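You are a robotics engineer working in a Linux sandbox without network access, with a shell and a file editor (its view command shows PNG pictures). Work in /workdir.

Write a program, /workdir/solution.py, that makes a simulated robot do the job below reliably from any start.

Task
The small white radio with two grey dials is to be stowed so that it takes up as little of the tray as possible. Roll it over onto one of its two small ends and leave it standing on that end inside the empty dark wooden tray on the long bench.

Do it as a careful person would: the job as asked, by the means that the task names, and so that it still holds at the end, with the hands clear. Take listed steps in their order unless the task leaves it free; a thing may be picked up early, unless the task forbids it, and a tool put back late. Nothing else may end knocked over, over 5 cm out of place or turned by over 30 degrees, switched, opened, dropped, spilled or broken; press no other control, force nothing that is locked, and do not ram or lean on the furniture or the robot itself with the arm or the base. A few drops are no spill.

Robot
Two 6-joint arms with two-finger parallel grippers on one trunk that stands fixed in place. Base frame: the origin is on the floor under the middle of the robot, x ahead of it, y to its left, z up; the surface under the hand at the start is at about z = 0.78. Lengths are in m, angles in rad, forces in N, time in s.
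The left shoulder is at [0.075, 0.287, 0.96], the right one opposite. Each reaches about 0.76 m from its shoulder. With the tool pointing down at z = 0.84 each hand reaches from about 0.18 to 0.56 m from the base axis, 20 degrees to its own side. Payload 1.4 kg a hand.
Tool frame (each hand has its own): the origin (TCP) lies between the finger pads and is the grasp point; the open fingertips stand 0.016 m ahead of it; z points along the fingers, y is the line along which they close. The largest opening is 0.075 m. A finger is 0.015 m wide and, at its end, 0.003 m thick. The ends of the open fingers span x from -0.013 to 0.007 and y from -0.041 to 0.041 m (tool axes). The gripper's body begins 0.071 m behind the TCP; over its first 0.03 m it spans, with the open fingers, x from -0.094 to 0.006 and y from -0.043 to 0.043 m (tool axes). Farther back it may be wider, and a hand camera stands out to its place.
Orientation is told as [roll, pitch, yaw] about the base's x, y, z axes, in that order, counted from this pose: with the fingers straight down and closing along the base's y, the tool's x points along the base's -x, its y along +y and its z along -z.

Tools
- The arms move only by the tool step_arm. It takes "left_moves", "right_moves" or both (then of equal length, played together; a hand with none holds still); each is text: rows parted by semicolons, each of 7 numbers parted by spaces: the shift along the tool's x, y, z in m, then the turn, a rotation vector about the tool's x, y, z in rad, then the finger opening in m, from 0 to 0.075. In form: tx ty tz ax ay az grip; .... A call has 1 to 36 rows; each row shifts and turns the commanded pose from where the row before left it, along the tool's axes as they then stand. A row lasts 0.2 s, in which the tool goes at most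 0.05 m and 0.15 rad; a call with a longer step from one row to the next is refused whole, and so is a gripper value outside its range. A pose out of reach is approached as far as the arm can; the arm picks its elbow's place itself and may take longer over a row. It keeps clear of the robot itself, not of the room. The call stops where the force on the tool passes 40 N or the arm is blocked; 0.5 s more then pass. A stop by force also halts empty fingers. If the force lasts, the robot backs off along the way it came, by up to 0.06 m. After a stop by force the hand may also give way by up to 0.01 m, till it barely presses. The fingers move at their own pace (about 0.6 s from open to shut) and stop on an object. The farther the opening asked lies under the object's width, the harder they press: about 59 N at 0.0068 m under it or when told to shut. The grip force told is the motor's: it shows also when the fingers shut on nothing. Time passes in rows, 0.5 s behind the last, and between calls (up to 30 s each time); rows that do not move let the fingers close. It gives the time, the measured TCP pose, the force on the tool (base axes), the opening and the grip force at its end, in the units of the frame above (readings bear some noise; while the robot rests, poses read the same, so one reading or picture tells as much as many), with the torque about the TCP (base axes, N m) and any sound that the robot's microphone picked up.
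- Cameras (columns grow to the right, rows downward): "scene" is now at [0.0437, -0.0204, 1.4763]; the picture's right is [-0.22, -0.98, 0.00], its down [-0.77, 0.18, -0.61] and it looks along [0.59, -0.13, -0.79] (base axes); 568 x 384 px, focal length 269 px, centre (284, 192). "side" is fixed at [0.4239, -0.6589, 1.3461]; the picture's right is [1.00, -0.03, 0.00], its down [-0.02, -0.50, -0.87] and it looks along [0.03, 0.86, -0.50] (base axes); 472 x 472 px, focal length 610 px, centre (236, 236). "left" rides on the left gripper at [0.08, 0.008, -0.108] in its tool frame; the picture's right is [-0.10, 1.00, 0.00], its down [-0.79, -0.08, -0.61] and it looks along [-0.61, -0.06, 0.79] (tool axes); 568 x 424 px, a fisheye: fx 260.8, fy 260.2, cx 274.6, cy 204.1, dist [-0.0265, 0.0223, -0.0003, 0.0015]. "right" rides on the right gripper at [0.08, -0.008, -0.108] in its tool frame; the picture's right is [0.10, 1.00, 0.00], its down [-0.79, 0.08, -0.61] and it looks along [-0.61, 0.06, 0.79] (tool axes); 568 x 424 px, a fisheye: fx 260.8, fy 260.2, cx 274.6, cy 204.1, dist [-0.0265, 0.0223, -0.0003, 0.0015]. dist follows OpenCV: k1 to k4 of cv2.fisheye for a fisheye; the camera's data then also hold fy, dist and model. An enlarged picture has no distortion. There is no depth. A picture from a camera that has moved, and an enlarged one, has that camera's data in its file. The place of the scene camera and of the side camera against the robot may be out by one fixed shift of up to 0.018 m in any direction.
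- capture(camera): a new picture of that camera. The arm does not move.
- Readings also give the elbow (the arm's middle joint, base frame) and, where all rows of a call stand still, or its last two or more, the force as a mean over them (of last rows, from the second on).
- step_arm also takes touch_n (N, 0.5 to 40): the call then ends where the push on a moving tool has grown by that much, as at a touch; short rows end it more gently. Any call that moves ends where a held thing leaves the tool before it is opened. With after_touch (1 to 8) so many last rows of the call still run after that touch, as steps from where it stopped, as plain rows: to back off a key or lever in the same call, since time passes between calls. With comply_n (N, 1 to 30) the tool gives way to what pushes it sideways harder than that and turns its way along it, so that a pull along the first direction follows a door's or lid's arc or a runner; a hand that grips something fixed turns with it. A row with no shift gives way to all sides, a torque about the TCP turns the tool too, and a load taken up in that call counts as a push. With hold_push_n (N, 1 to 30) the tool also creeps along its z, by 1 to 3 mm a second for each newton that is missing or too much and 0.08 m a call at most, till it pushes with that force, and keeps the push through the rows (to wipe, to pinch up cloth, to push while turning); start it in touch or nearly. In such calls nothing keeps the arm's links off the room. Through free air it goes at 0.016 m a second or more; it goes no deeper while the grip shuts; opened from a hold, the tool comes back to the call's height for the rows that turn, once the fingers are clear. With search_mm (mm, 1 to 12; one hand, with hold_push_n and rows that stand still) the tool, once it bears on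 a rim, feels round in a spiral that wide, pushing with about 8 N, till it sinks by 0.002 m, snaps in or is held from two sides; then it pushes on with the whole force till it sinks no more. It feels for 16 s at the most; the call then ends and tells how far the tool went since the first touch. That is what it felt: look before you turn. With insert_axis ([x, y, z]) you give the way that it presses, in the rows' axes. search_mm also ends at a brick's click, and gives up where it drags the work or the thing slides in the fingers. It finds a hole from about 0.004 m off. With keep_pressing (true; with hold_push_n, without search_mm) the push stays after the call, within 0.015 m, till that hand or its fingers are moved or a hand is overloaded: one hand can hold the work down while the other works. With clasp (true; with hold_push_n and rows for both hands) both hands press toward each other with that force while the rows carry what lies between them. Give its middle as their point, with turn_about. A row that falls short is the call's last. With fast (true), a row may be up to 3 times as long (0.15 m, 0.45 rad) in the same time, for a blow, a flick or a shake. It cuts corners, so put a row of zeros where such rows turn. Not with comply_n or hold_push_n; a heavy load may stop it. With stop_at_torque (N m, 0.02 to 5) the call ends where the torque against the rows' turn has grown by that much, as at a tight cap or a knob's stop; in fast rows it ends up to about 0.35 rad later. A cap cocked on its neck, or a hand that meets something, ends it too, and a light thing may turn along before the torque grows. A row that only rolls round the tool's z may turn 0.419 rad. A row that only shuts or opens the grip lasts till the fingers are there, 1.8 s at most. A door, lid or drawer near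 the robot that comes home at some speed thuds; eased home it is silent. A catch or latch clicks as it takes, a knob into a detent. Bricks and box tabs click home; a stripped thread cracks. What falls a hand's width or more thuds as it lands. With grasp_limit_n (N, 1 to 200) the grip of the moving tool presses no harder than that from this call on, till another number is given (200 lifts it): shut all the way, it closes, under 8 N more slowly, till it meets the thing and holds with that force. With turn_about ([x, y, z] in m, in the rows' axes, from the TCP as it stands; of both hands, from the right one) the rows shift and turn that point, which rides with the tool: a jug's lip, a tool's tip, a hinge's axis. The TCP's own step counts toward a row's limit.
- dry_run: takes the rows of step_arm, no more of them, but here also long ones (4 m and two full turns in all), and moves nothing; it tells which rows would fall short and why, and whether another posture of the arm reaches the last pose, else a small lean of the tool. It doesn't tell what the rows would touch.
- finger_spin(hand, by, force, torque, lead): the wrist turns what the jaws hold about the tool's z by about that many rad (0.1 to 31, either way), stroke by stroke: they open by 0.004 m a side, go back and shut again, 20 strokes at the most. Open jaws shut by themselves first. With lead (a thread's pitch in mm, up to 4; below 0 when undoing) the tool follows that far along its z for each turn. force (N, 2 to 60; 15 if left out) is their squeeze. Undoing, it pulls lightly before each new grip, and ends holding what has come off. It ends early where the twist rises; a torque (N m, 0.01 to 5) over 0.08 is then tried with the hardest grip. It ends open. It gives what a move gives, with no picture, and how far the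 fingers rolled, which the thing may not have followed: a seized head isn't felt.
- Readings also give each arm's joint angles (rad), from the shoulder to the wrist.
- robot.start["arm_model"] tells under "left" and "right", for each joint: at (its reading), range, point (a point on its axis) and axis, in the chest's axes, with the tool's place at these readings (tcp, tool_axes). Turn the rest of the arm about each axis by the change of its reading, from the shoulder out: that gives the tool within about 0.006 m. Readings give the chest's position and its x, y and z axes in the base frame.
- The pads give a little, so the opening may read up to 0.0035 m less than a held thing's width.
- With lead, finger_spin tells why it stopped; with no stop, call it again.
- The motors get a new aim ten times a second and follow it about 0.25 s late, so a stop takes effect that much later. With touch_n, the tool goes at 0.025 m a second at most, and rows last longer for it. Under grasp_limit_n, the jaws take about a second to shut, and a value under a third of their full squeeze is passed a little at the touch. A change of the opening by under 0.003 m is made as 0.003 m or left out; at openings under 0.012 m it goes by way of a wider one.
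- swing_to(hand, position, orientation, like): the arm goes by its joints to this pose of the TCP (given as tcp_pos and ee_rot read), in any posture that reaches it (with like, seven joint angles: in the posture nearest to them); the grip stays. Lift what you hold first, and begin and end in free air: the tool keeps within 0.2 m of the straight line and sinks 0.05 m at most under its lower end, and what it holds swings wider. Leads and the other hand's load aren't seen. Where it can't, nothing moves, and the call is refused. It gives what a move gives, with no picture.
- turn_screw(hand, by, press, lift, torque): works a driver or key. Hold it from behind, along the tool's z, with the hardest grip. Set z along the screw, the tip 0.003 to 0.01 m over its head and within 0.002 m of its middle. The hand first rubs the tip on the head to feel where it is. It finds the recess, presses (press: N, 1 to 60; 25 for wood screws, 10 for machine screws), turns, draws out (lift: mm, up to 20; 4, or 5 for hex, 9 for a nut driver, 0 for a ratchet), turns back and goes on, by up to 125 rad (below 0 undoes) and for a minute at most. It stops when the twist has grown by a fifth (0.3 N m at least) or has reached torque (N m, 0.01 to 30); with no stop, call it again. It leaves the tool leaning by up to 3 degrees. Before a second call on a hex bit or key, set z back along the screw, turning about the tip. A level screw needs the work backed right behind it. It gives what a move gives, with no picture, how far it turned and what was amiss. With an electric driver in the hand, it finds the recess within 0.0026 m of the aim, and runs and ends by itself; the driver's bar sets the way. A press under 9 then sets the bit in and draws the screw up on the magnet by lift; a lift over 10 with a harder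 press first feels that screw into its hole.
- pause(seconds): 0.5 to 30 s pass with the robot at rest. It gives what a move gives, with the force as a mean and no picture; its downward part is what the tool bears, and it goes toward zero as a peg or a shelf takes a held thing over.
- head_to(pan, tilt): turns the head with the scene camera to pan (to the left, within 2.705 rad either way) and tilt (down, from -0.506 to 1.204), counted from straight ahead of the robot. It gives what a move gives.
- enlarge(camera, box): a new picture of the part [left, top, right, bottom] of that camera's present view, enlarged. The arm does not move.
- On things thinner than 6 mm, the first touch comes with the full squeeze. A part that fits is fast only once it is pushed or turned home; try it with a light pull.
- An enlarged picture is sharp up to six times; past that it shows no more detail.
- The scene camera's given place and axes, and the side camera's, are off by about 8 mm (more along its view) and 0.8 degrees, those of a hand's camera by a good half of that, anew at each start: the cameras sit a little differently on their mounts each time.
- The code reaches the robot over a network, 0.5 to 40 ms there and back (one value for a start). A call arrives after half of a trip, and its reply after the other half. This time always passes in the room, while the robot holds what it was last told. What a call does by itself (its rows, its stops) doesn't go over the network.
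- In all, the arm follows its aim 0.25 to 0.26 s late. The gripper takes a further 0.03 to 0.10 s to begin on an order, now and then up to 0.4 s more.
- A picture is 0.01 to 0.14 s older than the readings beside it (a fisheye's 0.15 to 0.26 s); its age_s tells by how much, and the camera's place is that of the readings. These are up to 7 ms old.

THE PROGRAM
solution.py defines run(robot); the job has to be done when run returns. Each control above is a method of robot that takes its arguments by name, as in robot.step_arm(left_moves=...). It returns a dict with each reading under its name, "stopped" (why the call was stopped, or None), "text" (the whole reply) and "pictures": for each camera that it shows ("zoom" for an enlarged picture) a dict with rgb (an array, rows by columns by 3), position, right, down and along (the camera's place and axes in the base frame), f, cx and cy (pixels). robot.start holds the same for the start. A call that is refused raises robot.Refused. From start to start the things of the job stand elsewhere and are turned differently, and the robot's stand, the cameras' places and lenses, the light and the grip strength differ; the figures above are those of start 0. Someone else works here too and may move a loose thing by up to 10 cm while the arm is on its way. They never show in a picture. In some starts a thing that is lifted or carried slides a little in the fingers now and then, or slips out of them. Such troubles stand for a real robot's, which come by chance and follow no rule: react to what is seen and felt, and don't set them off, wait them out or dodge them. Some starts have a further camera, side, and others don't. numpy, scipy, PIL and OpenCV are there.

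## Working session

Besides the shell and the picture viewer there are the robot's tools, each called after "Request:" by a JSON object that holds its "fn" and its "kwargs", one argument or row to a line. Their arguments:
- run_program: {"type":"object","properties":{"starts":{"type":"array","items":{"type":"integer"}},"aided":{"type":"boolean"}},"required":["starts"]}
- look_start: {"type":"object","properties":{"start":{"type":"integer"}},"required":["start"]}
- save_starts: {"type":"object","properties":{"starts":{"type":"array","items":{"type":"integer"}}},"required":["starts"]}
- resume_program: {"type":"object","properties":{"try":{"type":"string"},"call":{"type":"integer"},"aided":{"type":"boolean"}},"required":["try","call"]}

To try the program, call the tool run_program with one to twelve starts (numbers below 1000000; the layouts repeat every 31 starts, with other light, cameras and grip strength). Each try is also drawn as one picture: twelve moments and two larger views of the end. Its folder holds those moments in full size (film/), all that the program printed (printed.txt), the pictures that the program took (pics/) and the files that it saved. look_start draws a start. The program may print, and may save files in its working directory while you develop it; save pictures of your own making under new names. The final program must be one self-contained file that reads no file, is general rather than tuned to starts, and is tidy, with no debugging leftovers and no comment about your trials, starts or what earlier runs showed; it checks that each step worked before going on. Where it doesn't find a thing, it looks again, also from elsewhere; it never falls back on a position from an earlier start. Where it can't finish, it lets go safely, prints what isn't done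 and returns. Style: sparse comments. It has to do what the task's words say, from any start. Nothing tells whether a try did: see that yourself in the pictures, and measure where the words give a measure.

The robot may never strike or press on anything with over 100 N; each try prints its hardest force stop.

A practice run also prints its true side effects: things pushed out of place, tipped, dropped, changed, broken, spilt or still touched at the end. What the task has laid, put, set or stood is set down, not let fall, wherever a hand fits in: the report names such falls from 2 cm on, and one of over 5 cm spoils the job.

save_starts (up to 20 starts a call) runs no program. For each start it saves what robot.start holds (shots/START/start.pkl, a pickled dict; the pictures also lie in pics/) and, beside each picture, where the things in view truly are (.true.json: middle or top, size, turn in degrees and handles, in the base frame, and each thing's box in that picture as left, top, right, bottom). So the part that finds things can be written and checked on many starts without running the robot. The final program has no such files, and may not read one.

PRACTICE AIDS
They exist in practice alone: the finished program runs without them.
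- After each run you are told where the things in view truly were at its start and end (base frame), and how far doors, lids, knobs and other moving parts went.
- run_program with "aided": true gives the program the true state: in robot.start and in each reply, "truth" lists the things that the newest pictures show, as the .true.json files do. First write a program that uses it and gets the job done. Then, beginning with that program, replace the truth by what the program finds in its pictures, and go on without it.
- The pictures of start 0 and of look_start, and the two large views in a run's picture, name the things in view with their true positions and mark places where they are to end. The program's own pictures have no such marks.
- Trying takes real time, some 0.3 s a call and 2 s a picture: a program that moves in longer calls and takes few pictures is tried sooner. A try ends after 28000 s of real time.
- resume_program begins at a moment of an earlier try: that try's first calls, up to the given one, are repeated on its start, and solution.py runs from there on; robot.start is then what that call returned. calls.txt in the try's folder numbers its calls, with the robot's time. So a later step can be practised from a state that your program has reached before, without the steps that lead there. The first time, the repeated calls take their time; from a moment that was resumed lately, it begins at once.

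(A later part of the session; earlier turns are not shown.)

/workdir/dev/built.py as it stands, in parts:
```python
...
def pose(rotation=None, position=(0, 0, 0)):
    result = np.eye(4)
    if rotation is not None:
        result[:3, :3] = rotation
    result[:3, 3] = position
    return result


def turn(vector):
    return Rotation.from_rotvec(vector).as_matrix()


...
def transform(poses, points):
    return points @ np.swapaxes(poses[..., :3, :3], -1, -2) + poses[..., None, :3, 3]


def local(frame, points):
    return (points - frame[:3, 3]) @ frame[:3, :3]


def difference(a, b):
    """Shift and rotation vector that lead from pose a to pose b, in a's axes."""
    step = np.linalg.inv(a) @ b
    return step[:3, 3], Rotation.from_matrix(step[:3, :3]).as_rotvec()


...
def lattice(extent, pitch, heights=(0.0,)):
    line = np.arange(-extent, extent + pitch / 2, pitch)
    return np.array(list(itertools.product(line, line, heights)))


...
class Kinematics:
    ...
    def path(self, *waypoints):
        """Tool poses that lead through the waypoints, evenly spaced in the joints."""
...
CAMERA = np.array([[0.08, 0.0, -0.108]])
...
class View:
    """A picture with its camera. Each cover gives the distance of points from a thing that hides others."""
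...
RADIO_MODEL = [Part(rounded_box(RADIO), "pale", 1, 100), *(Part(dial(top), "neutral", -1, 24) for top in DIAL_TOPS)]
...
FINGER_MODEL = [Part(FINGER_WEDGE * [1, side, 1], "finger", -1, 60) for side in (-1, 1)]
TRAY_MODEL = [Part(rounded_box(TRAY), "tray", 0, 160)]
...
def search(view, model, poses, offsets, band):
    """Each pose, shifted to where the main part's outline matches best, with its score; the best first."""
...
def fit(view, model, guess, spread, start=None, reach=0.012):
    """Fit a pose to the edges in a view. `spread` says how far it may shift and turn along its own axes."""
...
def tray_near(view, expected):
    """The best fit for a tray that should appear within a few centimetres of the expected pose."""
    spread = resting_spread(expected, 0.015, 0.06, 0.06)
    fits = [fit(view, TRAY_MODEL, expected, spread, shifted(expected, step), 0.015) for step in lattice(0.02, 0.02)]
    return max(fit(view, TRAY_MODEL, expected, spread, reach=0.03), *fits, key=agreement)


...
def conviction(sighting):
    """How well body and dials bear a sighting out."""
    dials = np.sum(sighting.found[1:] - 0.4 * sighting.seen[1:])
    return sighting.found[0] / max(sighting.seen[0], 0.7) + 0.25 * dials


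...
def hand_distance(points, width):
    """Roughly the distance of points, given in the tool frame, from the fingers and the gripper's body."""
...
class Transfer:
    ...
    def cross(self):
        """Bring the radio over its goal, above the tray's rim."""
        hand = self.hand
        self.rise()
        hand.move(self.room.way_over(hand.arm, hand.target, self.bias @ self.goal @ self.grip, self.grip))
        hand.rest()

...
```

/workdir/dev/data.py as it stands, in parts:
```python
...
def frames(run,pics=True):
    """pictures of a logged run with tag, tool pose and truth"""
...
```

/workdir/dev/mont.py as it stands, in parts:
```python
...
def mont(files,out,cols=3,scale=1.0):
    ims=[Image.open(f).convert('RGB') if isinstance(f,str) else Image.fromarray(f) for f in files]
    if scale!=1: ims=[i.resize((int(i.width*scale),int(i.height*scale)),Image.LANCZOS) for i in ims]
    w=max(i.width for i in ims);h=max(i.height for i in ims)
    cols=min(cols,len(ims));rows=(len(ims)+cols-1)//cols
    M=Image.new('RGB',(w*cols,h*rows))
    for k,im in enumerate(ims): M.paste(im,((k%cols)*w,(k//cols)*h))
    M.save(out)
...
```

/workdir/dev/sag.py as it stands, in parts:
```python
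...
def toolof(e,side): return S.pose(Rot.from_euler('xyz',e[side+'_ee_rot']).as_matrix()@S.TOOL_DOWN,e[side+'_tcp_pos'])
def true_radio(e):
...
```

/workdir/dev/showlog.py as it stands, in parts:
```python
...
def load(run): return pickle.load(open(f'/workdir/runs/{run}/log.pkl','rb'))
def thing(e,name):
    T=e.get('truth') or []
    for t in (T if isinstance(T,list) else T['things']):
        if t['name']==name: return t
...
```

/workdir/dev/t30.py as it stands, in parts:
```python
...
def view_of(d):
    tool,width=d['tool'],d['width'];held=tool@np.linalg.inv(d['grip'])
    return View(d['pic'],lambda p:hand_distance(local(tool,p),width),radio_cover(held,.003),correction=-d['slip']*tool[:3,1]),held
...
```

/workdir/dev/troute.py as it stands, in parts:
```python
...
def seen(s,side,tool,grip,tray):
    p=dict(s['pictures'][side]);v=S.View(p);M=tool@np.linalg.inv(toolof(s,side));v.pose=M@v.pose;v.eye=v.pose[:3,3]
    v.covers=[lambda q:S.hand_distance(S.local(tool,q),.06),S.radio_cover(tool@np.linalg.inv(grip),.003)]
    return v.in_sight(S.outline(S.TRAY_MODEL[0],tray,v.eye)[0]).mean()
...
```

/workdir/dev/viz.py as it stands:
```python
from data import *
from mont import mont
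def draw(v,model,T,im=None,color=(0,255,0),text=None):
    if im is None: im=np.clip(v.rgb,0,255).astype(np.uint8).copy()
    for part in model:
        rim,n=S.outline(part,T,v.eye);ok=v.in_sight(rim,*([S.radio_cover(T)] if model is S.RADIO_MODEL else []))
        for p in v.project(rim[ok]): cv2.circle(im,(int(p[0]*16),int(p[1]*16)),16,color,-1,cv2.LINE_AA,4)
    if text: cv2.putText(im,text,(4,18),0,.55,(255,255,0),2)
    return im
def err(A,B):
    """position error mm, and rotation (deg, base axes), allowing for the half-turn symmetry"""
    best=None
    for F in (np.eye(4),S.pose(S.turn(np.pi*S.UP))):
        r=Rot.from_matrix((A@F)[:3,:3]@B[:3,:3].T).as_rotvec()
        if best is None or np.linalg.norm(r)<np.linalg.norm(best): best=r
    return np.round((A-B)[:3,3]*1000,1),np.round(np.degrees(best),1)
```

```bash
cd /workdir/dev; python rep.py -f 027_start4 027_start0 027_start8 027_start11 027_start23 027_start28 | cut -c1-150 | grep -v "grip \[\|sight_\|survey"; python acc.py 027_start4 027_start0 027_start8 027_start11 027_start23 027_start28 | cut -c1-150
```

```text
== 027_start4
   4 true radio [0.625, -0.059, 0.815] yaw -162.0 tilt 0 tray [0.475, 0.178]
   5 plan left lean 45 off 0.03 ease 0.4 goal [0.469, 0.186, 0.859] cam up True
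       8 true radio [0.625, -0.059, 0.815] tilt 0 foot 0.78 in tool [0.016, -0.0, 0.142] w 0.0751
       11 true radio [0.666, -0.094, 0.815] tilt 0 foot 0.78 in tool [-0.031, -0.053, 0.124] w 0.0751
   11 SETBACK the radio is no longer where it was
   11 SETBACK the radio is no longer where it was
   11 SETBACK the radio is no longer where it was
     11 withdraw t 24.3 off [0.0, 0.004]
   17 true radio [0.666, -0.094, 0.815] yaw -166.0 tilt 0 tray [0.475, 0.178]
   18 plan right lean 40 off 0.03 ease 0.58 goal [0.423, 0.133, 0.859] cam up True
       21 true radio [0.666, -0.094, 0.815] tilt 0 foot 0.78 in tool [-0.002, -0.01, 0.141] w 0.0751
       23 true radio [0.666, -0.094, 0.815] tilt 0 foot 0.78 in tool [-0.028, 0.004, 0.092] w 0.0751
       25 true radio [0.666, -0.094, 0.815] tilt 0 foot 0.78 in tool [-0.026, 0.006, 0.06] w 0.0751
       27 true radio [0.666, -0.094, 0.815] tilt 0 foot 0.78 in tool [-0.022, 0.005, 0.006] w 0.0751
     27 grasp t 53.3 off [0.002, 0.003]
       31 true radio [0.665, -0.096, 0.925] tilt 3 foot 0.886 in tool [-0.02, 0.004, 0.007] w 0.0598
     31 cross t 59.4 off [0.002, 0.005]
       35 true radio [0.411, 0.134, 0.922] tilt 3 foot 0.883 in tool [-0.023, 0.008, 0.012] w 0.0598
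   36 true radio [0.411, 0.134, 0.922] yaw -134.0 tilt 3 tray [0.475, 0.178]
     36 roll t 65.6 off [0.002, 0.007]
       39 true radio [0.417, 0.135, 0.906] tilt 89 foot 0.828 in tool [-0.014, -0.005, 0.018] w 0.0598
     39 touch_down t 74.6 off [0.007, 0.015]
       47 true radio [0.424, 0.121, 0.86] tilt 89 foot 0.784 in tool [-0.014, -0.005, 0.017] w 0.0598
     47 withdraw t 82.7 off [0.001, 0.011]
   53 true radio [0.425, 0.12, 0.859] yaw -97.0 tilt 90 tray [0.475, 0.178]
== 027_start0
   4 true radio [0.58, -0.125, 0.815] yaw -53.0 tilt 0 tray [0.45, 0.1]
   5 plan right lean 30 off -0.02 ease 0.59 goal [0.467, 0.068, 0.859] cam up True
       8 true radio [0.58, -0.125, 0.815] tilt 0 foot 0.78 in tool [0.008, -0.005, 0.134] w 0.0749
       10 true radio [0.58, -0.125, 0.815] tilt 0 foot 0.78 in tool [-0.017, -0.006, 0.105] w 0.0749
       12 true radio [0.58, -0.125, 0.815] tilt 0 foot 0.78 in tool [-0.018, -0.009, 0.074] w 0.0749
       16 true radio [0.58, -0.125, 0.815] tilt 0 foot 0.78 in tool [-0.016, -0.006, 0.01] w 0.0749
     16 grasp t 29.5 off [0.004, 0.002]
       20 true radio [0.583, -0.124, 0.913] tilt 8 foot 0.872 in tool [-0.016, -0.004, 0.013] w 0.0597
     20 cross t 34.9 off [0.003, 0.007]
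       24 true radio [0.468, 0.063, 0.914] tilt 8 foot 0.872 in tool [-0.015, -0.007, 0.013] w 0.0597
     24 roll t 40.5 off [0.004, 0.009]
       28 true radio [0.48, 0.073, 0.886] tilt 90 foot 0.81 in tool [-0.023, 0.008, 0.017] w 0.0597
     28 touch_down t 52.0 off [0.002, 0.016]
       35 true radio [0.468, 0.077, 0.862] tilt 84 foot 0.784 in tool [-0.021, 0.009, 0.015] w 0.0597
     35 withdraw t 59.5 off [0.001, 0.009]
   42 true radio [0.469, 0.08, 0.859] yaw -16.0 tilt 90 tray [0.45, 0.1]
== 027_start8
   4 true radio [0.518, -0.075, 0.815] yaw 109.0 tilt 0 tray [0.36, 0.172]
   5 plan left lean 25 off 0.03 ease 0.79 goal [0.397, 0.189, 0.859] cam up True
       8 true radio [0.518, -0.075, 0.815] tilt 0 foot 0.78 in tool [0.007, -0.006, 0.136] w 0.0752
       12 true radio [0.518, -0.075, 0.815] tilt 0 foot 0.78 in tool [-0.041, -0.007, 0.107] w 0.0752
       14 true radio [0.518, -0.075, 0.815] tilt 0 foot 0.78 in tool [-0.037, -0.005, 0.08] w 0.0752
       17 true radio [0.518, -0.075, 0.815] tilt 0 foot 0.78 in tool [-0.033, -0.003, 0.022] w 0.0752
     17 grasp t 28.4 off [0.001, 0.003]
   20 STOP stopped in row 7 (left hand): the held thing left the tool; the comman width 0.0
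   20 SETBACK the left arm stopped: stopped in row 7 (left hand): the held
   20 SETBACK the left arm stopped: stopped in row 7 (left hand): the held
     20 withdraw t 34.1 off [0.0, 0.0]
   27 true radio [0.512, -0.068, 0.815] yaw 108.0 tilt 0 tray [0.36, 0.172]
   28 plan left lean 25 off 0.02 ease 0.79 goal [0.397, 0.189, 0.859] cam up True
       31 true radio [0.512, -0.068, 0.815] tilt 0 foot 0.78 in tool [0.012, -0.004, 0.13] w 0.0752
       33 true radio [0.512, -0.068, 0.815] tilt 0 foot 0.78 in tool [-0.029, -0.007, 0.107] w 0.0752
       36 true radio [0.512, -0.068, 0.815] tilt 0 foot 0.78 in tool [-0.03, -0.005, 0.073] w 0.0752
       38 true radio [0.512, -0.068, 0.815] tilt 0 foot 0.78 in tool [-0.026, -0.003, 0.021] w 0.0752
     38 grasp t 64.9 off [0.002, 0.002]
       44 true radio [0.509, -0.07, 0.926] tilt 8 foot 0.88 in tool [-0.027, -0.007, 0.02] w 0.06
     44 cross t 72.5 off [0.005, 0.005]
       48 true radio [0.396, 0.182, 0.923] tilt 8 foot 0.877 in tool [-0.027, -0.003, 0.015] w 0.06
     48 roll t 79.6 off [0.002, 0.011]
       51 true radio [0.377, 0.209, 0.874] tilt 88 foot 0.795 in tool [-0.033, -0.006, 0.019] w 0.0596
     51 touch_down t 87.2 off [0.001, 0.006]
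       57 true radio [0.386, 0.194, 0.859] tilt 90 foot 0.784 in tool [-0.035, -0.006, 0.019] w 0.0596
     57 withdraw t 94.0 off [0.001, 0.009]
   64 true radio [0.386, 0.194, 0.859] yaw -127.0 tilt 90 tray [0.36, 0.172]
== 027_start11
   4 true radio [0.499, -0.034, 0.815] yaw 172.0 tilt 0 tray [0.401, 0.169]
   5 plan left lean 30 off 0.0 ease 0.84 goal [0.405, 0.122, 0.859] cam up True
       8 true radio [0.499, -0.034, 0.815] tilt 0 foot 0.78 in tool [0.02, 0.003, 0.126] w 0.075
       11 true radio [0.428, -0.03, 0.815] tilt 0 foot 0.78 in tool [0.052, -0.018, 0.054] w 0.075
   11 SETBACK the radio is no longer where it was
   11 SETBACK the radio is no longer where it was
   11 SETBACK the radio is no longer where it was
     11 withdraw t 22.0 off [0.002, 0.007]
   17 true radio [0.428, -0.03, 0.815] yaw 171.0 tilt 0 tray [0.401, 0.169]
   18 plan left lean 30 off 0.0 ease 0.41 goal [0.406, 0.123, 0.859] cam up True
       21 true radio [0.428, -0.03, 0.815] tilt 0 foot 0.78 in tool [0.017, -0.0, 0.124] w 0.075
       23 true radio [0.428, -0.03, 0.815] tilt 0 foot 0.78 in tool [-0.004, -0.009, 0.09] w 0.075
       25 true radio [0.428, -0.03, 0.815] tilt 0 foot 0.78 in tool [-0.007, -0.007, 0.059] w 0.075
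       27 true radio [0.428, -0.03, 0.815] tilt 0 foot 0.78 in tool [-0.006, -0.006, 0.003] w 0.075
     27 grasp t 51.8 off [0.001, 0.003]
       31 true radio [0.429, -0.029, 0.916] tilt 0 foot 0.88 in tool [-0.006, -0.005, 0.005] w 0.0598
     31 cross t 57.3 off [0.002, 0.006]
       35 true radio [0.413, 0.12, 0.923] tilt 0 foot 0.887 in tool [-0.007, -0.004, 0.002] w 0.0598
     35 roll t 62.5 off [0.002, 0.005]
       38 true radio [0.398, 0.126, 0.88] tilt 87 foot 0.802 in tool [-0.009, 0.004, 0.003] w 0.0598
     38 touch_down t 70.2 off [0.002, 0.009]
       44 true radio [0.408, 0.123, 0.86] tilt 88 foot 0.784 in tool [-0.008, 0.003, 0.001] w 0.0598
     44 withdraw t 77.3 off [0.001, 0.007]
   50 true radio [0.408, 0.125, 0.859] yaw 90.0 tilt 90 tray [0.401, 0.169]
== 027_start23
   4 true radio [0.587, -0.161, 0.815] yaw -33.0 tilt 0 tray [0.334, 0.038]
   5 plan right lean 30 off 0.0 ease 0.84 goal [0.315, 0.089, 0.859] cam up True
       8 true radio [0.587, -0.161, 0.815] tilt 0 foot 0.78 in tool [0.023, 0.003, 0.123] w 0.075
       10 true radio [0.587, -0.161, 0.815] tilt 0 foot 0.78 in tool [0.012, 0.001, 0.075] w 0.075
       12 true radio [0.587, -0.161, 0.815] tilt 0 foot 0.78 in tool [0.01, 0.001, 0.043] w 0.075
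       16 true radio [0.587, -0.161, 0.815] tilt 0 foot 0.78 in tool [0.012, -0.002, -0.009] w 0.075
     16 grasp t 24.6 off [0.005, 0.006]
       22 true radio [0.584, -0.163, 0.924] tilt 6 foot 0.881 in tool [0.013, -0.003, -0.006] w 0.0598
     22 cross t 32.4 off [0.002, 0.002]
       26 true radio [0.304, 0.088, 0.927] tilt 10 foot 0.878 in tool [0.016, 0.0, -0.003] w 0.0598
     26 roll t 38.8 off [0.004, 0.014]
       29 true radio [0.301, 0.086, 0.897] tilt 86 foot 0.817 in tool [0.013, -0.007, -0.001] w 0.0598
     29 touch_down t 46.3 off [0.004, 0.017]
       37 true radio [0.291, 0.087, 0.861] tilt 91 foot 0.785 in tool [0.013, -0.007, -0.001] w 0.0598
     37 withdraw t 54.6 off [0.002, 0.016]
   43 true radio [0.291, 0.088, 0.859] yaw 33.0 tilt 90 tray [0.334, 0.038]
== 027_start28
   4 true radio [0.565, -0.212, 0.815] yaw -145.0 tilt 0 tray [0.395, 0.062]
   5 plan right lean 45 off 0.02 ease 0.91 goal [0.42, 0.033, 0.859] cam up True
       8 true radio [0.565, -0.212, 0.815] tilt 0 foot 0.78 in tool [0.018, 0.003, 0.128] w 0.075
       10 true radio [0.565, -0.212, 0.815] tilt 0 foot 0.78 in tool [-0.003, -0.003, 0.108] w 0.075
       12 true radio [0.565, -0.212, 0.815] tilt 0 foot 0.78 in tool [-0.006, -0.001, 0.078] w 0.075
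       14 true radio [0.565, -0.212, 0.815] tilt 0 foot 0.78 in tool [-0.004, -0.001, 0.02] w 0.075
     14 grasp t 22.4 off [0.003, 0.006]
       18 true radio [0.567, -0.211, 0.905] tilt 0 foot 0.87 in tool [-0.001, 0.0, 0.022] w 0.0605
     18 cross t 28.1 off [0.003, 0.005]
       22 true radio [0.431, 0.057, 0.908] tilt 0 foot 0.872 in tool [0.002, -0.006, 0.021] w 0.0605
     22 roll t 34.4 off [0.003, 0.011]
       25 true radio [0.421, 0.06, 0.9] tilt 89 foot 0.824 in tool [-0.003, 0.0, 0.021] w 0.0605
     25 touch_down t 42.4 off [0.003, 0.016]
       32 true radio [0.417, 0.061, 0.86] tilt 89 foot 0.784 in tool [-0.002, -0.0, 0.02] w 0.0605
     32 withdraw t 49.8 off [0.002, 0.011]
   39 true radio [0.416, 0.061, 0.859] yaw 161.0 tilt 90 tray [0.395, 0.062]
027_start4 36 r foot 0.883 tilt 3 poserr [16 -8 -8] lean est [-42.1 -38.9] true [39.1 41.8] tray seen 0.64 found 0.30
027_start4 39 r foot 0.828 tilt 89 poserr [0 1 0] lean est [-5.4 -2.7] true [-6.  -1.9] tray seen 0.53 found 0.50
027_start4 47 r foot 0.784 tilt 89 poserr [ 0  1 -1] lean est [ 0.2 -0.1] true [-0.9  0.9] tray seen 0.76 found 0.70
027_start0 24 r foot 0.872 tilt 8 poserr [0 2 0] lean est [ 49.8 -28.3] true [ 49.2 -29.3] tray seen 0.36 found 0.36
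027_start0 28 r foot 0.810 tilt 90 poserr [ 5 -2 -1] lean est [-6.1  0.5] true [-0.6 -1.8] tray seen 0.46 found 0.46
027_start0 35 r foot 0.784 tilt 84 poserr [ 7 -3 -1] lean est [-1.   0.4] true [ 5.4 -1.8] tray seen 0.64 found 0.64
027_start8 48 l foot 0.877 tilt 8 poserr [ 6 -1 -1] lean est [ 35.2 -45.1] true [ 34.7 -45.1] tray seen 0.47 found 0.45
027_start8 51 l foot 0.795 tilt 88 poserr [ 1 -1 -1] lean est [-2.3  4.1] true [-1.4  4.6] tray seen 0.51 found 0.50
027_start8 57 l foot 0.784 tilt 90 poserr [ 1  1 -1] lean est [-0.7 -0.6] true [0. 0.] tray seen 0.61 found 0.60
027_start11 35 l foot 0.887 tilt 0 poserr [-2  2  1] lean est [57.   5.5] true [-0. -0.] tray seen 0.33 found 0.32
027_start11 38 l foot 0.802 tilt 87 poserr [-1 -1 -1] lean est [ 1.9 -1.2] true [ 1.7 -2.9] tray seen 0.55 found 0.54
027_start11 44 l foot 0.784 tilt 88 poserr [ 0 -2 -1] lean est [ 0.  -0.1] true [-0.  -1.7] tray seen 0.52 found 0.43
027_start23 26 r foot 0.878 tilt 10 poserr [ 0  1 -2] lean est [56.3  9.8] true [55.8  8.7] tray seen 0.32 found 0.29
027_start23 29 r foot 0.817 tilt 86 poserr [0 6 0] lean est [-5.4  2.9] true [-6.9  1.6] tray seen 0.51 found 0.41
027_start23 37 r foot 0.785 tilt 91 poserr [-2  3  0] lean est [-0.4 -0.1] true [-0.7 -1.1] tray seen 0.53 found 0.44
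027_start28 22 r foot 0.872 tilt 0 poserr [-1  1 -1] lean est [-20.  -53.7] true [-0. -0.] tray seen 0.35 found 0.33
027_start28 25 r foot 0.824 tilt 89 poserr [ 0 -1  0] lean est [-0.   0.2] true [0.6 0.1] tray seen 0.44 found 0.44
027_start28 32 r foot 0.784 tilt 89 poserr [ 0 -1  0] lean est [ 0.2 -0.1] true [ 1.  -0.6] tray seen 0.72 found 0.72
```

```bash
cd /workdir/dev; cat > t36.py <<'E'
from t30 import *
ims=[]
for a in sys.argv[1:]:
    if a=='new': continue
    run,n=a.split(':')
    for d in D:
        if d['run']==run and d['n']==int(n):
            v,held=view_of(d);s=tray_near(v,d['bias']@d['tray']);b=s.pose@np.linalg.inv(d['tray'])
            print(run,n,'prior',np.degrees(Rot.from_matrix(d['bias'][:3,:3]).as_rotvec()),'post',np.degrees(Rot.from_matrix(b[:3,:3]).as_rotvec()),s.seen,s.found)
            im=draw(v,TRAY_MODEL,d['bias']@d['tray'],color=(255,0,0));im=draw(v,TRAY_MODEL,s.pose,im,text=a)
            v.covers=v.covers[:1];im=draw(v,RADIO_MODEL,held,im,(0,255,255))
            ims.append(im)
mont(ims,'/workdir/pics/a.png',2)
E
python t36.py new 027_start0:24 027_start0:28 027_start0:35 027_start4:35
```

```text
027_start0 24 prior [0. 0. 0.] post [ 0.0542 -1.4737  2.3847] [0.3625] [0.3625]
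027_start0 28 prior [ 0.0542 -1.4737  2.3847] post [-1.2717 -1.2266  0.744 ] [0.4625] [0.4604]
027_start0 35 prior [-1.2717 -1.2266  0.744 ] post [-1.1714 -0.9129  1.3723] [0.6375] [0.6375]
027_start4 35 prior [0. 0. 0.] post [ 0.7586  3.3098 -1.8179] [0.6375] [0.3018]
```

View /workdir/pics/a.png

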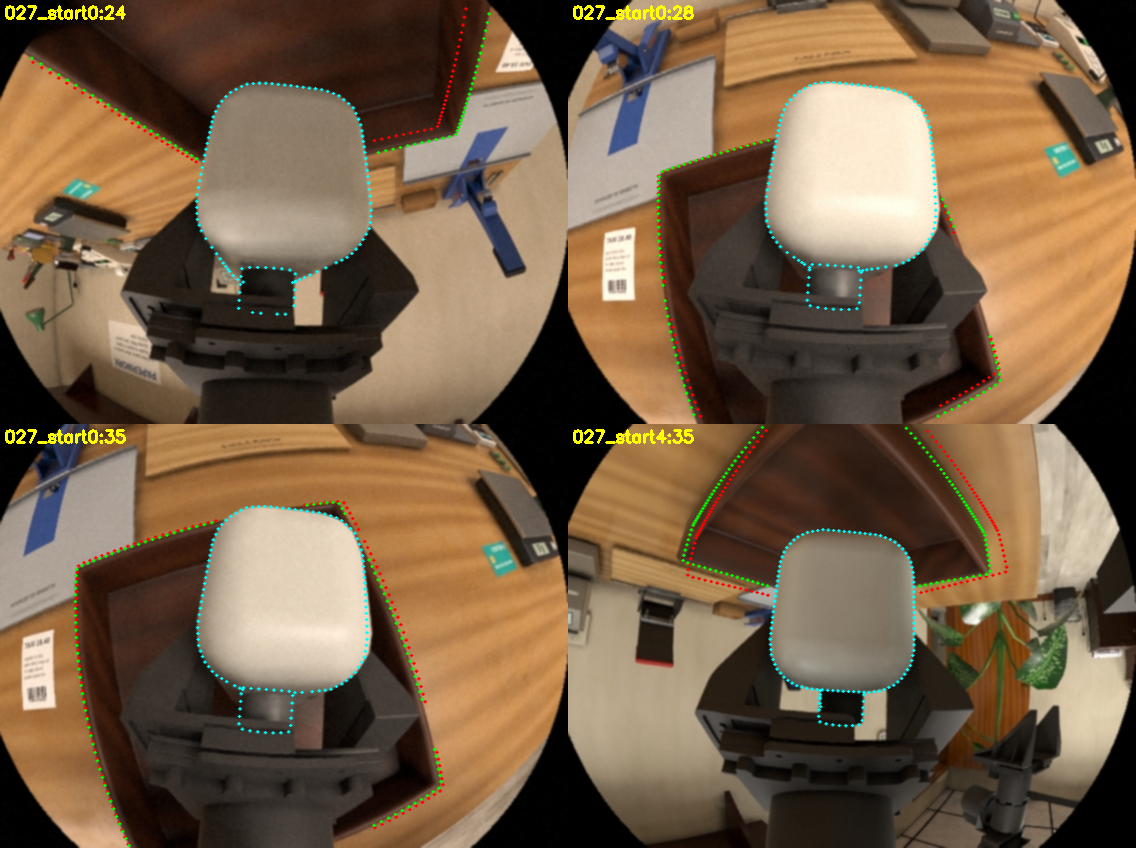

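```bash
cd /workdir/dev; cat > t37.py <<'E'
from t30 import *
# swing of the radio about the closing axis: estimate against truth (through the fitted tray)
rows=[]
for dd in sorted(glob.glob('/workdir/runs/*/log.pkl')):
    run=dd.split('/')[-2]
    if int(run[:3])<14 or run[:3]=='025': continue
    s,L=load(run);last=s;side=None;cap=None;prev=None
    for n,name,kw,e in L:
        if name!='mark':
            if 'left_tcp_pos' in e: last=e
            if name=='capture' and kw['camera']==side: cap=e
            continue
        side=e.get('side',side)
        if kw=='sight_grip': before=e['grip']
        if kw=='sight_tray': info=e
        if kw=='/sight_tray' and cap is not None:
            R=true_radio(cap);tr=thing(cap,'wooden desk tray')
            if R is None or thing(cap,'battery radio')['tilt']<60: continue
            tool=np.linalg.inv(e['bias'])@toolof(last,side)
            def swing(g):
                a=(tool@np.linalg.inv(g))[:3,0];b=R[:3,0]*np.sign(R[:3,0]@a)
                return np.degrees(np.cross(b,a)@tool[:3,1]),np.degrees(np.linalg.norm(np.cross(b,a)-tool[:3,1]*(np.cross(b,a)@tool[:3,1])))
            cam=transform(e['grip'],CAMERA)[0]
            print(run,n,'swing err before %.1f after %.1f other %.1f'%(swing(before)[0],*swing(e['grip'])),'cam in radio',np.round(cam,3))
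E
python t37.py | awk '{ if ($8>2.5 || $8<-2.5 || $10>2.5) print }'; python t37.py | wc -l; python rep.py -f 027_start0 | grep "grip \["
```

```text
014_start6 29 swing err before 2.4 after 4.7 other 0.2 cam in radio [ 0.134 -0.004  0.054]
014_start6 42 swing err before 1.4 after 3.4 other 0.3 cam in radio [ 0.134 -0.004  0.054]
018_start23 74 swing err before -0.9 after -0.2 other 4.6 cam in radio [-0.15   0.     0.066]
018_start23 113 swing err before -0.9 after -0.8 other 4.9 cam in radio [-0.156 -0.     0.07 ]
018_start23 176 swing err before 1.0 after 0.6 other 5.2 cam in radio [-0.132 -0.005  0.06 ]
018_start23 214 swing err before -7.5 after 1.2 other 5.3 cam in radio [-0.171 -0.001  0.051]
018_start23 282 swing err before -3.8 after -4.0 other 2.4 cam in radio [-0.124  0.002  0.104]
018_start23 285 swing err before -3.2 after -3.2 other 2.3 cam in radio [-0.124  0.002  0.104]
022_start23 32 swing err before -0.2 after -0.6 other 2.8 cam in radio [-0.119 -0.001  0.068]
024_start13 121 swing err before 3.6 after 3.8 other 0.6 cam in radio [-0.129 -0.032 -0.001]
024_start17 57 swing err before 0.2 after 8.5 other 0.1 cam in radio [-0.137  0.036  0.   ]
027_start0 28 swing err before 0.6 after 5.9 other 0.4 cam in radio [-0.145 -0.     0.039]
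027_start0 35 swing err before 5.7 after 6.8 other 0.1 cam in radio [-0.145  0.     0.038]
94
       20 grip [-0.016, 0.0, 0.004] lean 30
       24 grip [-0.016, 0.001, 0.004] lean 31
       28 grip [-0.013, 0.0, 0.009] lean 36
       35 grip [-0.012, 0.0, 0.01] lean 37
```

```bash
cd /workdir/dev; cat > t38.py <<'E'
from t30 import *
if not os.path.exists('gripset.pkl') or 'renew' in sys.argv:
  out=[]
  for dd in sorted(glob.glob('/workdir/runs/*/log.pkl')):
    run=dd.split('/')[-2]
    if int(run[:3])<14 or run[:3]=='025': continue
    s,L=load(run)
    for f in frames(run):
        if f['key'] in('left','right') and f['tag'] in('sight_tray','lift','lay_down'):
            side=f['side'];n=f['n']
            b=[e for m,name,kw,e in L if name=='mark' and kw=='sight_grip' and m==n];a=[e for m,name,kw,e in L if name=='mark' and kw=='/sight_grip' and m==n]
            if not b or f['reply'][side+'_gripper_width']<.04: continue
            end=[e for m,name,kw,e in L if name=='mark' and kw=='/sight_tray' and m in(n,n+1)]
            pic0=dict(s['pictures'][side]);pic0['rgb']=cv2.imread(f'/workdir/runs/{run}/pics/000_{side}.png')[...,::-1].copy();t0=toolof(s,side)
            fg=fit(View(pic0),FINGER_MODEL,t0,[0.005]*3+[1e-4]*3,reach=0.015);slip=local(t0,fg.pose[:3,3])[1]*(fg.found.min()>0.25)
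            out.append(dict(run=run,n=n,tag=f['tag'],pic=f['pic'],tool=f['tool'],width=f['reply'][side+'_gripper_width'],slip=slip,before=b[0]['grip'],after=a[0]['grip'],bias=end[0]['bias'] if end else b[0]['bias'],true=f['radio']))
  pickle.dump(out,open('gripset.pkl','wb'))
G=pickle.load(open('gripset.pkl','rb'))
def gview(d):
    tool,width=d['tool'],d['width']
    return View(d['pic'],lambda p:hand_distance(local(tool,p),width),correction=-d['slip']*tool[:3,1])
def swing(d,g):
    if d['true'] is None: return np.nan
    tool=np.linalg.inv(d['bias'])@d['tool'];a=(tool@np.linalg.inv(g))[:3,0];b=d['true'][:3,0]*np.sign(d['true'][:3,0]@a)
    return np.degrees(np.cross(b,a)@tool[:3,1])
if __name__=='__main__':
  print(len(G))
  for d in G:
    v=gview(d);held=d['tool']@np.linalg.inv(d['before']);closing=np.abs(d['before'][:3,1])>.7
    free=fit(v,RADIO_MODEL,held,[*np.where(closing,.004,.02),*np.where(closing,.08,.02)])
    stiff=fit(v,RADIO_MODEL,held,[*np.where(closing,.004,.02),*np.where(closing,.005,.02)])
    g=lambda s:np.linalg.inv(s.pose)@d['tool']
    e0,e1,e2=swing(d,d['before']),swing(d,g(free)),swing(d,g(stiff))
    if abs(e1-e2)>2: print(d['run'],d['n'],d['tag'],'before %.1f free %.1f stiff %.1f logged %.1f'%(e0,e1,e2,swing(d,d['after'])),'seen',np.round(free.seen,2),'free',np.round(free.found,2),'stiff',np.round(stiff.found,2),'shift',np.round(1000*difference(held,free.pose)[0]),np.round(1000*difference(held,stiff.pose)[0]))
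E
python t38.py renew
```

```text
216
014_start11 23 lift before 0.2 free 3.2 stiff 0.2 logged 3.2 seen [0.92 0.33 1.  ] free [0.75 0.25 1.  ] stiff [0.74 0.08 0.96] shift [ 3.  1. -2.] [4. 0. 1.]
014_start11 27 sight_tray before 3.6 free -0.4 stiff 3.6 logged -0.4 seen [0.91 0.42 1.  ] free [0.68 0.26 0.4 ] stiff [0.7  0.   0.43] shift [-1. -1.  3.] [-1. -1.  0.]
014_start6 27 sight_tray before 2.9 free 5.2 stiff 2.9 logged 5.2 seen [0.9  0.38 1.  ] free [0.76 0.13 0.36] stiff [0.76 0.23 0.31] shift [ 1. -6. -2.] [ 1. -6. -0.]
014_start6 40 sight_tray before 1.3 free -1.5 stiff 1.3 logged 3.3 seen [0.9  0.46 1.  ] free [0.74 0.22 0.31] stiff [0.75 0.   0.29] shift [ 0. -5.  2.] [-0. -5. -0.]
014_start7 40 sight_tray before 1.5 free -1.1 stiff 1.5 logged -1.1 seen [0.92 1.   0.62] free [0.7  0.18 0.31] stiff [0.71 0.18 0.27] shift [ 0. -3.  1.] [ 0. -3. -0.]
015_start13 22 lift before -0.1 free -2.7 stiff -0.1 logged -2.9 seen [1.   0.58 0.  ] free [0.67 0.3  0.  ] stiff [0.67 0.28 0.  ] shift [-1.  0. -0.] [-0. -0. -3.]
015_start14 90 lift before -0.0 free 2.1 stiff 0.0 logged 2.1 seen [1.   0.   0.42] free [0.83 0.   0.33] stiff [0.75 0.   0.35] shift [ 1.  2. -1.] [ 1.  0. -1.]
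015_start9 190 lift before -2.7 free -0.1 stiff -2.6 logged -0.1 seen [1. 0. 0.] free [0.95 0.   0.  ] stiff [0.81 0.   0.  ] shift [4. 1. 6.] [4. 1. 4.]
016_start15 36 lift before 0.2 free 4.0 stiff 0.2 logged 4.0 seen [1.   0.   0.67] free [0.68 0.   0.45] stiff [0.7  0.   0.46] shift [ 1. -0. -4.] [ 1. -0. -0.]
016_start15 64 lift before -1.1 free 1.8 stiff -1.1 logged 1.8 seen [1.   0.   0.54] free [0.96 0.   0.5 ] stiff [0.96 0.   0.52] shift [ 1. -2. -0.] [ 1.  1. -0.]
016_start15 68 lay_down before 1.6 free 5.8 stiff 1.6 logged 5.8 seen [1.   0.   0.54] free [0.44 0.   0.35] stiff [0.41 0.   0.42] shift [-2. -2. -0.] [-2.  2. -0.]
018_start23 28 sight_tray before 23.0 free 12.6 stiff 23.0 logged 0.7 seen [0.91 1.   0.46] free [0.45 0.   0.17] stiff [0.4  0.08 0.  ] shift [-2.  0. -1.] [-0. -0. -9.]
018_start23 69 lift before -3.0 free -7.3 stiff -2.9 logged -1.2 seen [0.95 1.   0.67] free [0.69 0.54 0.25] stiff [0.72 0.77 0.  ] shift [-2. -0.  3.] [-1.  0. -1.]
018_start23 73 sight_tray before -0.9 free -4.0 stiff -0.8 logged -0.2 seen [0.95 1.   0.62] free [0.6  0.43 0.  ] stiff [0.65 0.32 0.  ] shift [-1. -0.  2.] [-0. -0. -0.]
018_start23 78 lay_down before -1.2 free -6.8 stiff -1.2 logged -0.8 seen [0.95 1.   0.58] free [0.64 0.67 0.25] stiff [0.69 0.72 0.  ] shift [ 3. -0.  5.] [5. 0. 0.]
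018_start23 112 sight_tray before -0.9 free -5.0 stiff -0.9 logged -0.8 seen [0.95 1.   0.62] free [0.57 0.22 0.21] stiff [0.66 0.05 0.  ] shift [ 1. -0.  0.] [-0. -1. -0.]
018_start23 209 lift before -0.3 free -2.4 stiff -0.3 logged 0.1 seen [0.92 1.   0.58] free [0.66 0.67 0.3 ] stiff [0.67 0.67 0.11] shift [0. 0. 3.] [1. 0. 1.]
018_start23 213 sight_tray before -7.5 free -11.7 stiff -7.5 logged 1.2 seen [0.94 1.   0.67] free [0.52 0.29 0.29] stiff [0.55 0.42 0.  ] shift [ 5. -0.  1.] [ 6. -1. -3.]
018_start23 274 lift before -0.8 free -4.0 stiff -0.9 logged -0.1 seen [0.92 1.   0.54] free [0.1  0.15 0.05] stiff [0.09 0.17 0.22] shift [ 9. -1. -3.] [-3.  5. -0.]
022_start21 20 lift before -0.4 free -3.4 stiff -0.5 logged -3.4 seen [1.   0.67 0.  ] free [0.68 0.47 0.  ] stiff [0.67 0.33 0.  ] shift [-2. -1.  2.] [-1. -1. -1.]
022_start23 29 sight_tray before 3.1 free -0.1 stiff 3.1 logged -0.1 seen [0.92 1.   0.58] free [0.72 0.43 0.4 ] stiff [0.69 0.47 0.21] shift [-0. -0. -2.] [ 0. -0. -5.]
023_start12 64 sight_tray before 1.0 free 3.7 stiff 1.0 logged 3.7 seen [0.92 0.33 1.  ] free [0.69 0.18 0.96] stiff [0.68 0.12 0.88] shift [-1.  0. -2.] [-0.  0.  0.]
023_start12 72 lay_down before 3.0 free 0.3 stiff 3.0 logged 0.3 seen [0.92 0.38 1.  ] free [0.74 0.33 0.96] stiff [0.73 0.29 1.  ] shift [ 1. -0.  2.] [ 0.  0. -0.]
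023_start26 21 lift before -0.4 free -3.2 stiff -0.4 logged 6.2 seen [0.92 0.21 1.  ] free [0.67 0.15 0.89] stiff [0.74 0.   0.67] shift [1. 0. 2.] [ 1.  0. -0.]
023_start26 27 lay_down before 6.4 free 0.1 stiff 6.4 logged 0.1 seen [1.   0.21 0.75] free [0.68 0.16 0.67] stiff [0.63 0.   0.51] shift [1. 1. 5.] [ 0.  0. -0.]
023_start26 56 lift before 0.2 free -4.1 stiff 0.2 logged 0.7 seen [0.9  0.21 1.  ] free [0.67 0.18 0.84] stiff [0.72 0.21 0.88] shift [ 2. -1.  3.] [ 2. -0. -1.]
023_start26 60 sight_tray before 4.5 free 2.3 stiff 4.5 logged 2.3 seen [0.91 0.25 1.  ] free [0.74 0.09 0.81] stiff [0.8  0.1  0.63] shift [0. 0. 1.] [ 0. -0. -0.]
023_start26 69 lay_down before -2.1 free -4.7 stiff -2.1 logged -4.7 seen [0.91 0.25 1.  ] free [0.76 0.21 0.89] stiff [0.76 0.21 0.9 ] shift [-0. -0.  3.] [-0. -0.  1.]
024_start17 57 sight_tray before 0.2 free 8.5 stiff 0.2 logged 8.5 seen [1.   0.42 0.  ] free [0.89 0.29 0.  ] stiff [0.75 0.38 0.  ] shift [ 1. -7. -0.] [ 0.  0. -0.]
024_start17 60 sight_tray before 8.7 free 0.5 stiff 8.7 logged 0.5 seen [1.   0.38 0.  ] free [0.88 0.36 0.  ] stiff [0.64 0.29 0.  ] shift [-1.  7.  2.] [ 0. -0.  2.]
024_start19 22 lift before -0.0 free 2.3 stiff -0.1 logged 2.3 seen [0.9  0.29 1.  ] free [0.76 0.26 0.79] stiff [0.73 0.4  0.67] shift [-1. -0. -0.] [-0.  0.  2.]
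024_start19 26 sight_tray before 1.8 free -1.0 stiff 1.8 logged 11.2 seen [0.89 0.58 1.  ] free [0.71 0.36 0.75] stiff [0.72 0.21 0.71] shift [ 0. -0.  2.] [ 0. -0.  0.]
024_start24 52 sight_tray before -1.2 free 1.5 stiff -1.2 logged 1.5 seen [1.   0.   0.67] free [0.72 0.   0.61] stiff [0.71 0.   0.35] shift [ 0. -0. -7.] [ 0. -0. -5.]
024_start24 83 sight_tray before 1.8 free -0.4 stiff 1.8 logged -0.4 seen [1.   0.   0.62] free [0.64 0.   0.14] stiff [0.63 0.   0.13] shift [-7.  1. -0.] [-7.  1. -2.]
024_start4 73 sight_tray before -1.4 free 0.8 stiff -1.4 logged 0.8 seen [1.   0.   0.54] free [1.   0.   0.21] stiff [0.99 0.   0.21] shift [ 1.  1. -7.] [ 1.  1. -5.]
024_start7 57 sight_tray before 4.9 free 1.1 stiff 4.9 logged 1.1 seen [1.   0.33 0.  ] free [0.82 0.24 0.  ] stiff [0.82 0.05 0.  ] shift [ 7. -1.  2.] [ 8. -2. -1.]
024_start9 22 lift before -7.1 free -1.4 stiff -7.1 logged -1.4 seen [1.   0.58 0.  ] free [0.61 0.52 0.  ] stiff [0.62 0.3  0.  ] shift [-1.  0. -8.] [-1.  0. -3.]
026_start0 22 lift before -0.5 free 1.7 stiff -0.5 logged 1.7 seen [0.92 1.   0.29] free [0.72 0.86 0.15] stiff [0.7  0.84 0.1 ] shift [-1.  1. -2.] [-1.  1. -0.]
027_start0 28 sight_tray before 0.6 free 5.9 stiff 0.6 logged 5.9 seen [0.92 1.   0.  ] free [0.81 0.56 0.  ] stiff [0.78 0.25 0.  ] shift [ 1. -0. -5.] [ 0. -0. -1.]
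027_start23 22 lift before 2.9 free 0.5 stiff 2.8 logged 0.5 seen [0.91 1.   0.54] free [0.73 0.55 0.2 ] stiff [0.73 0.55 0.13] shift [-1.  0. -1.] [-0.  1. -3.]
027_start23 29 sight_tray before 5.5 free -0.5 stiff 5.5 logged -0.5 seen [0.95 1.   0.71] free [0.65 0.05 0.17] stiff [0.56 0.04 0.21] shift [-0. -1.  3.] [ 0. -1.  1.]
```

```bash
cd /workdir/dev; cat > t39.py <<'E'
from t38 import *
from multiprocessing import Pool
def estimate(v,tool,grip,mode):
    held=tool@np.linalg.inv(grip);closing=np.abs(grip[:3,1])>.7
    sp=lambda r,t=.02:[*np.where(closing,.004,t),*np.where(closing,r,.02)]
    kind,par=mode
    spread=sp(.08)
    s=fit(v,RADIO_MODEL,held,sp(par) if kind in('plain','first') else spread)
    if kind=='first':
        f=fit(v,RADIO_MODEL,held,spread)
        if conviction(f)>conviction(s)+.1: s=f
    if kind=='test':
        st=fit(v,RADIO_MODEL,held,sp(.01))
        if conviction(st)>conviction(s)-par: s=st
    if s.found[0]<.8*s.seen[0]:
        swings=[pose(turn([0,w,0])) for w in np.arange(-.8,.9,.1)];slides=lattice(.052,.004)@tool[:3,[0,2,1]].T
        for _,st in search(v,RADIO_MODEL,tool@swings@np.linalg.inv(grip),slides,.003)[:4]:
            o=fit(v,RADIO_MODEL,st,spread)
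            s=o if o.found[0]>s.found[0]+.1 else s
    return np.linalg.inv(s.pose)@tool if s.found[0]>.35 else grip
def chain(mode):
    out=[];grip=None
    for d in G:
        if d['tag']=='lift' or grip is None: grip=d['before']
        grip=estimate(gview(d),d['tool'],grip,mode)
        if d['true'] is not None and abs(d['true'][2,0])>.8: out.append((abs(swing(d,grip)),d['run'],d['n']))
    e=np.array([o[0] for o in out])
    return mode,len(e),np.percentile(e,[50,80,90,95,100]).round(1),[(round(a,1),b,c) for a,b,c in sorted(out)[-4:]]
if __name__=='__main__':
    with Pool(2) as P:
        for r in P.map(chain,[('plain',.08),('plain',.03),('plain',.015),('first',.02),('test',.05),('test',.1),('test',.2),('test',.3)],1): print(*r)
E
python t39.py | sed 's/np.float64//g'
```

```text
('plain', 0.08) 93 [ 0.9  1.6  3.4  5.5 11.8] [((6.3), '018_start23', 213), ((6.8), '027_start0', 35), ((8.4), '018_start23', 112), ((11.8), '018_start23', 73)]
('plain', 0.03) 93 [0.9 2.1 2.8 3.1 6.1] [((3.2), '018_start23', 285), ((3.4), '024_start7', 57), ((4.0), '018_start23', 282), ((6.1), '018_start23', 213)]
('plain', 0.015) 93 [1.1 2.3 2.9 3.9 5. ] [((4.0), '026_start4', 69), ((4.2), '027_start23', 37), ((4.9), '024_start13', 131), ((5.0), '027_start23', 29)]
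('first', 0.02) 93 [1.1 2.5 3.6 4.3 6.4] [((5.5), '024_start13', 131), ((5.8), '027_start0', 28), ((6.2), '027_start0', 35), ((6.4), '018_start23', 213)]
('test', 0.05) 93 [1.2 2.4 3.  4.6 5.7] [((5.0), '027_start23', 37), ((5.6), '027_start23', 29), ((5.7), '027_start0', 35), ((5.7), '027_start0', 28)]
('test', 0.1) 93 [0.9 2.2 2.9 3.3 5.6] [((3.7), '024_start13', 131), ((3.7), '018_start23', 282), ((5.0), '027_start23', 37), ((5.6), '027_start23', 29)]
('test', 0.2) 93 [1.  2.3 3.  3.7 5.6] [((4.1), '026_start4', 77), ((4.2), '026_start4', 69), ((5.0), '027_start23', 37), ((5.6), '027_start23', 29)]
('test', 0.3) 93 [1.  2.4 3.  3.7 5.6] [((4.1), '026_start4', 77), ((4.2), '026_start4', 69), ((5.0), '027_start23', 37), ((5.6), '027_start23', 29)]
```

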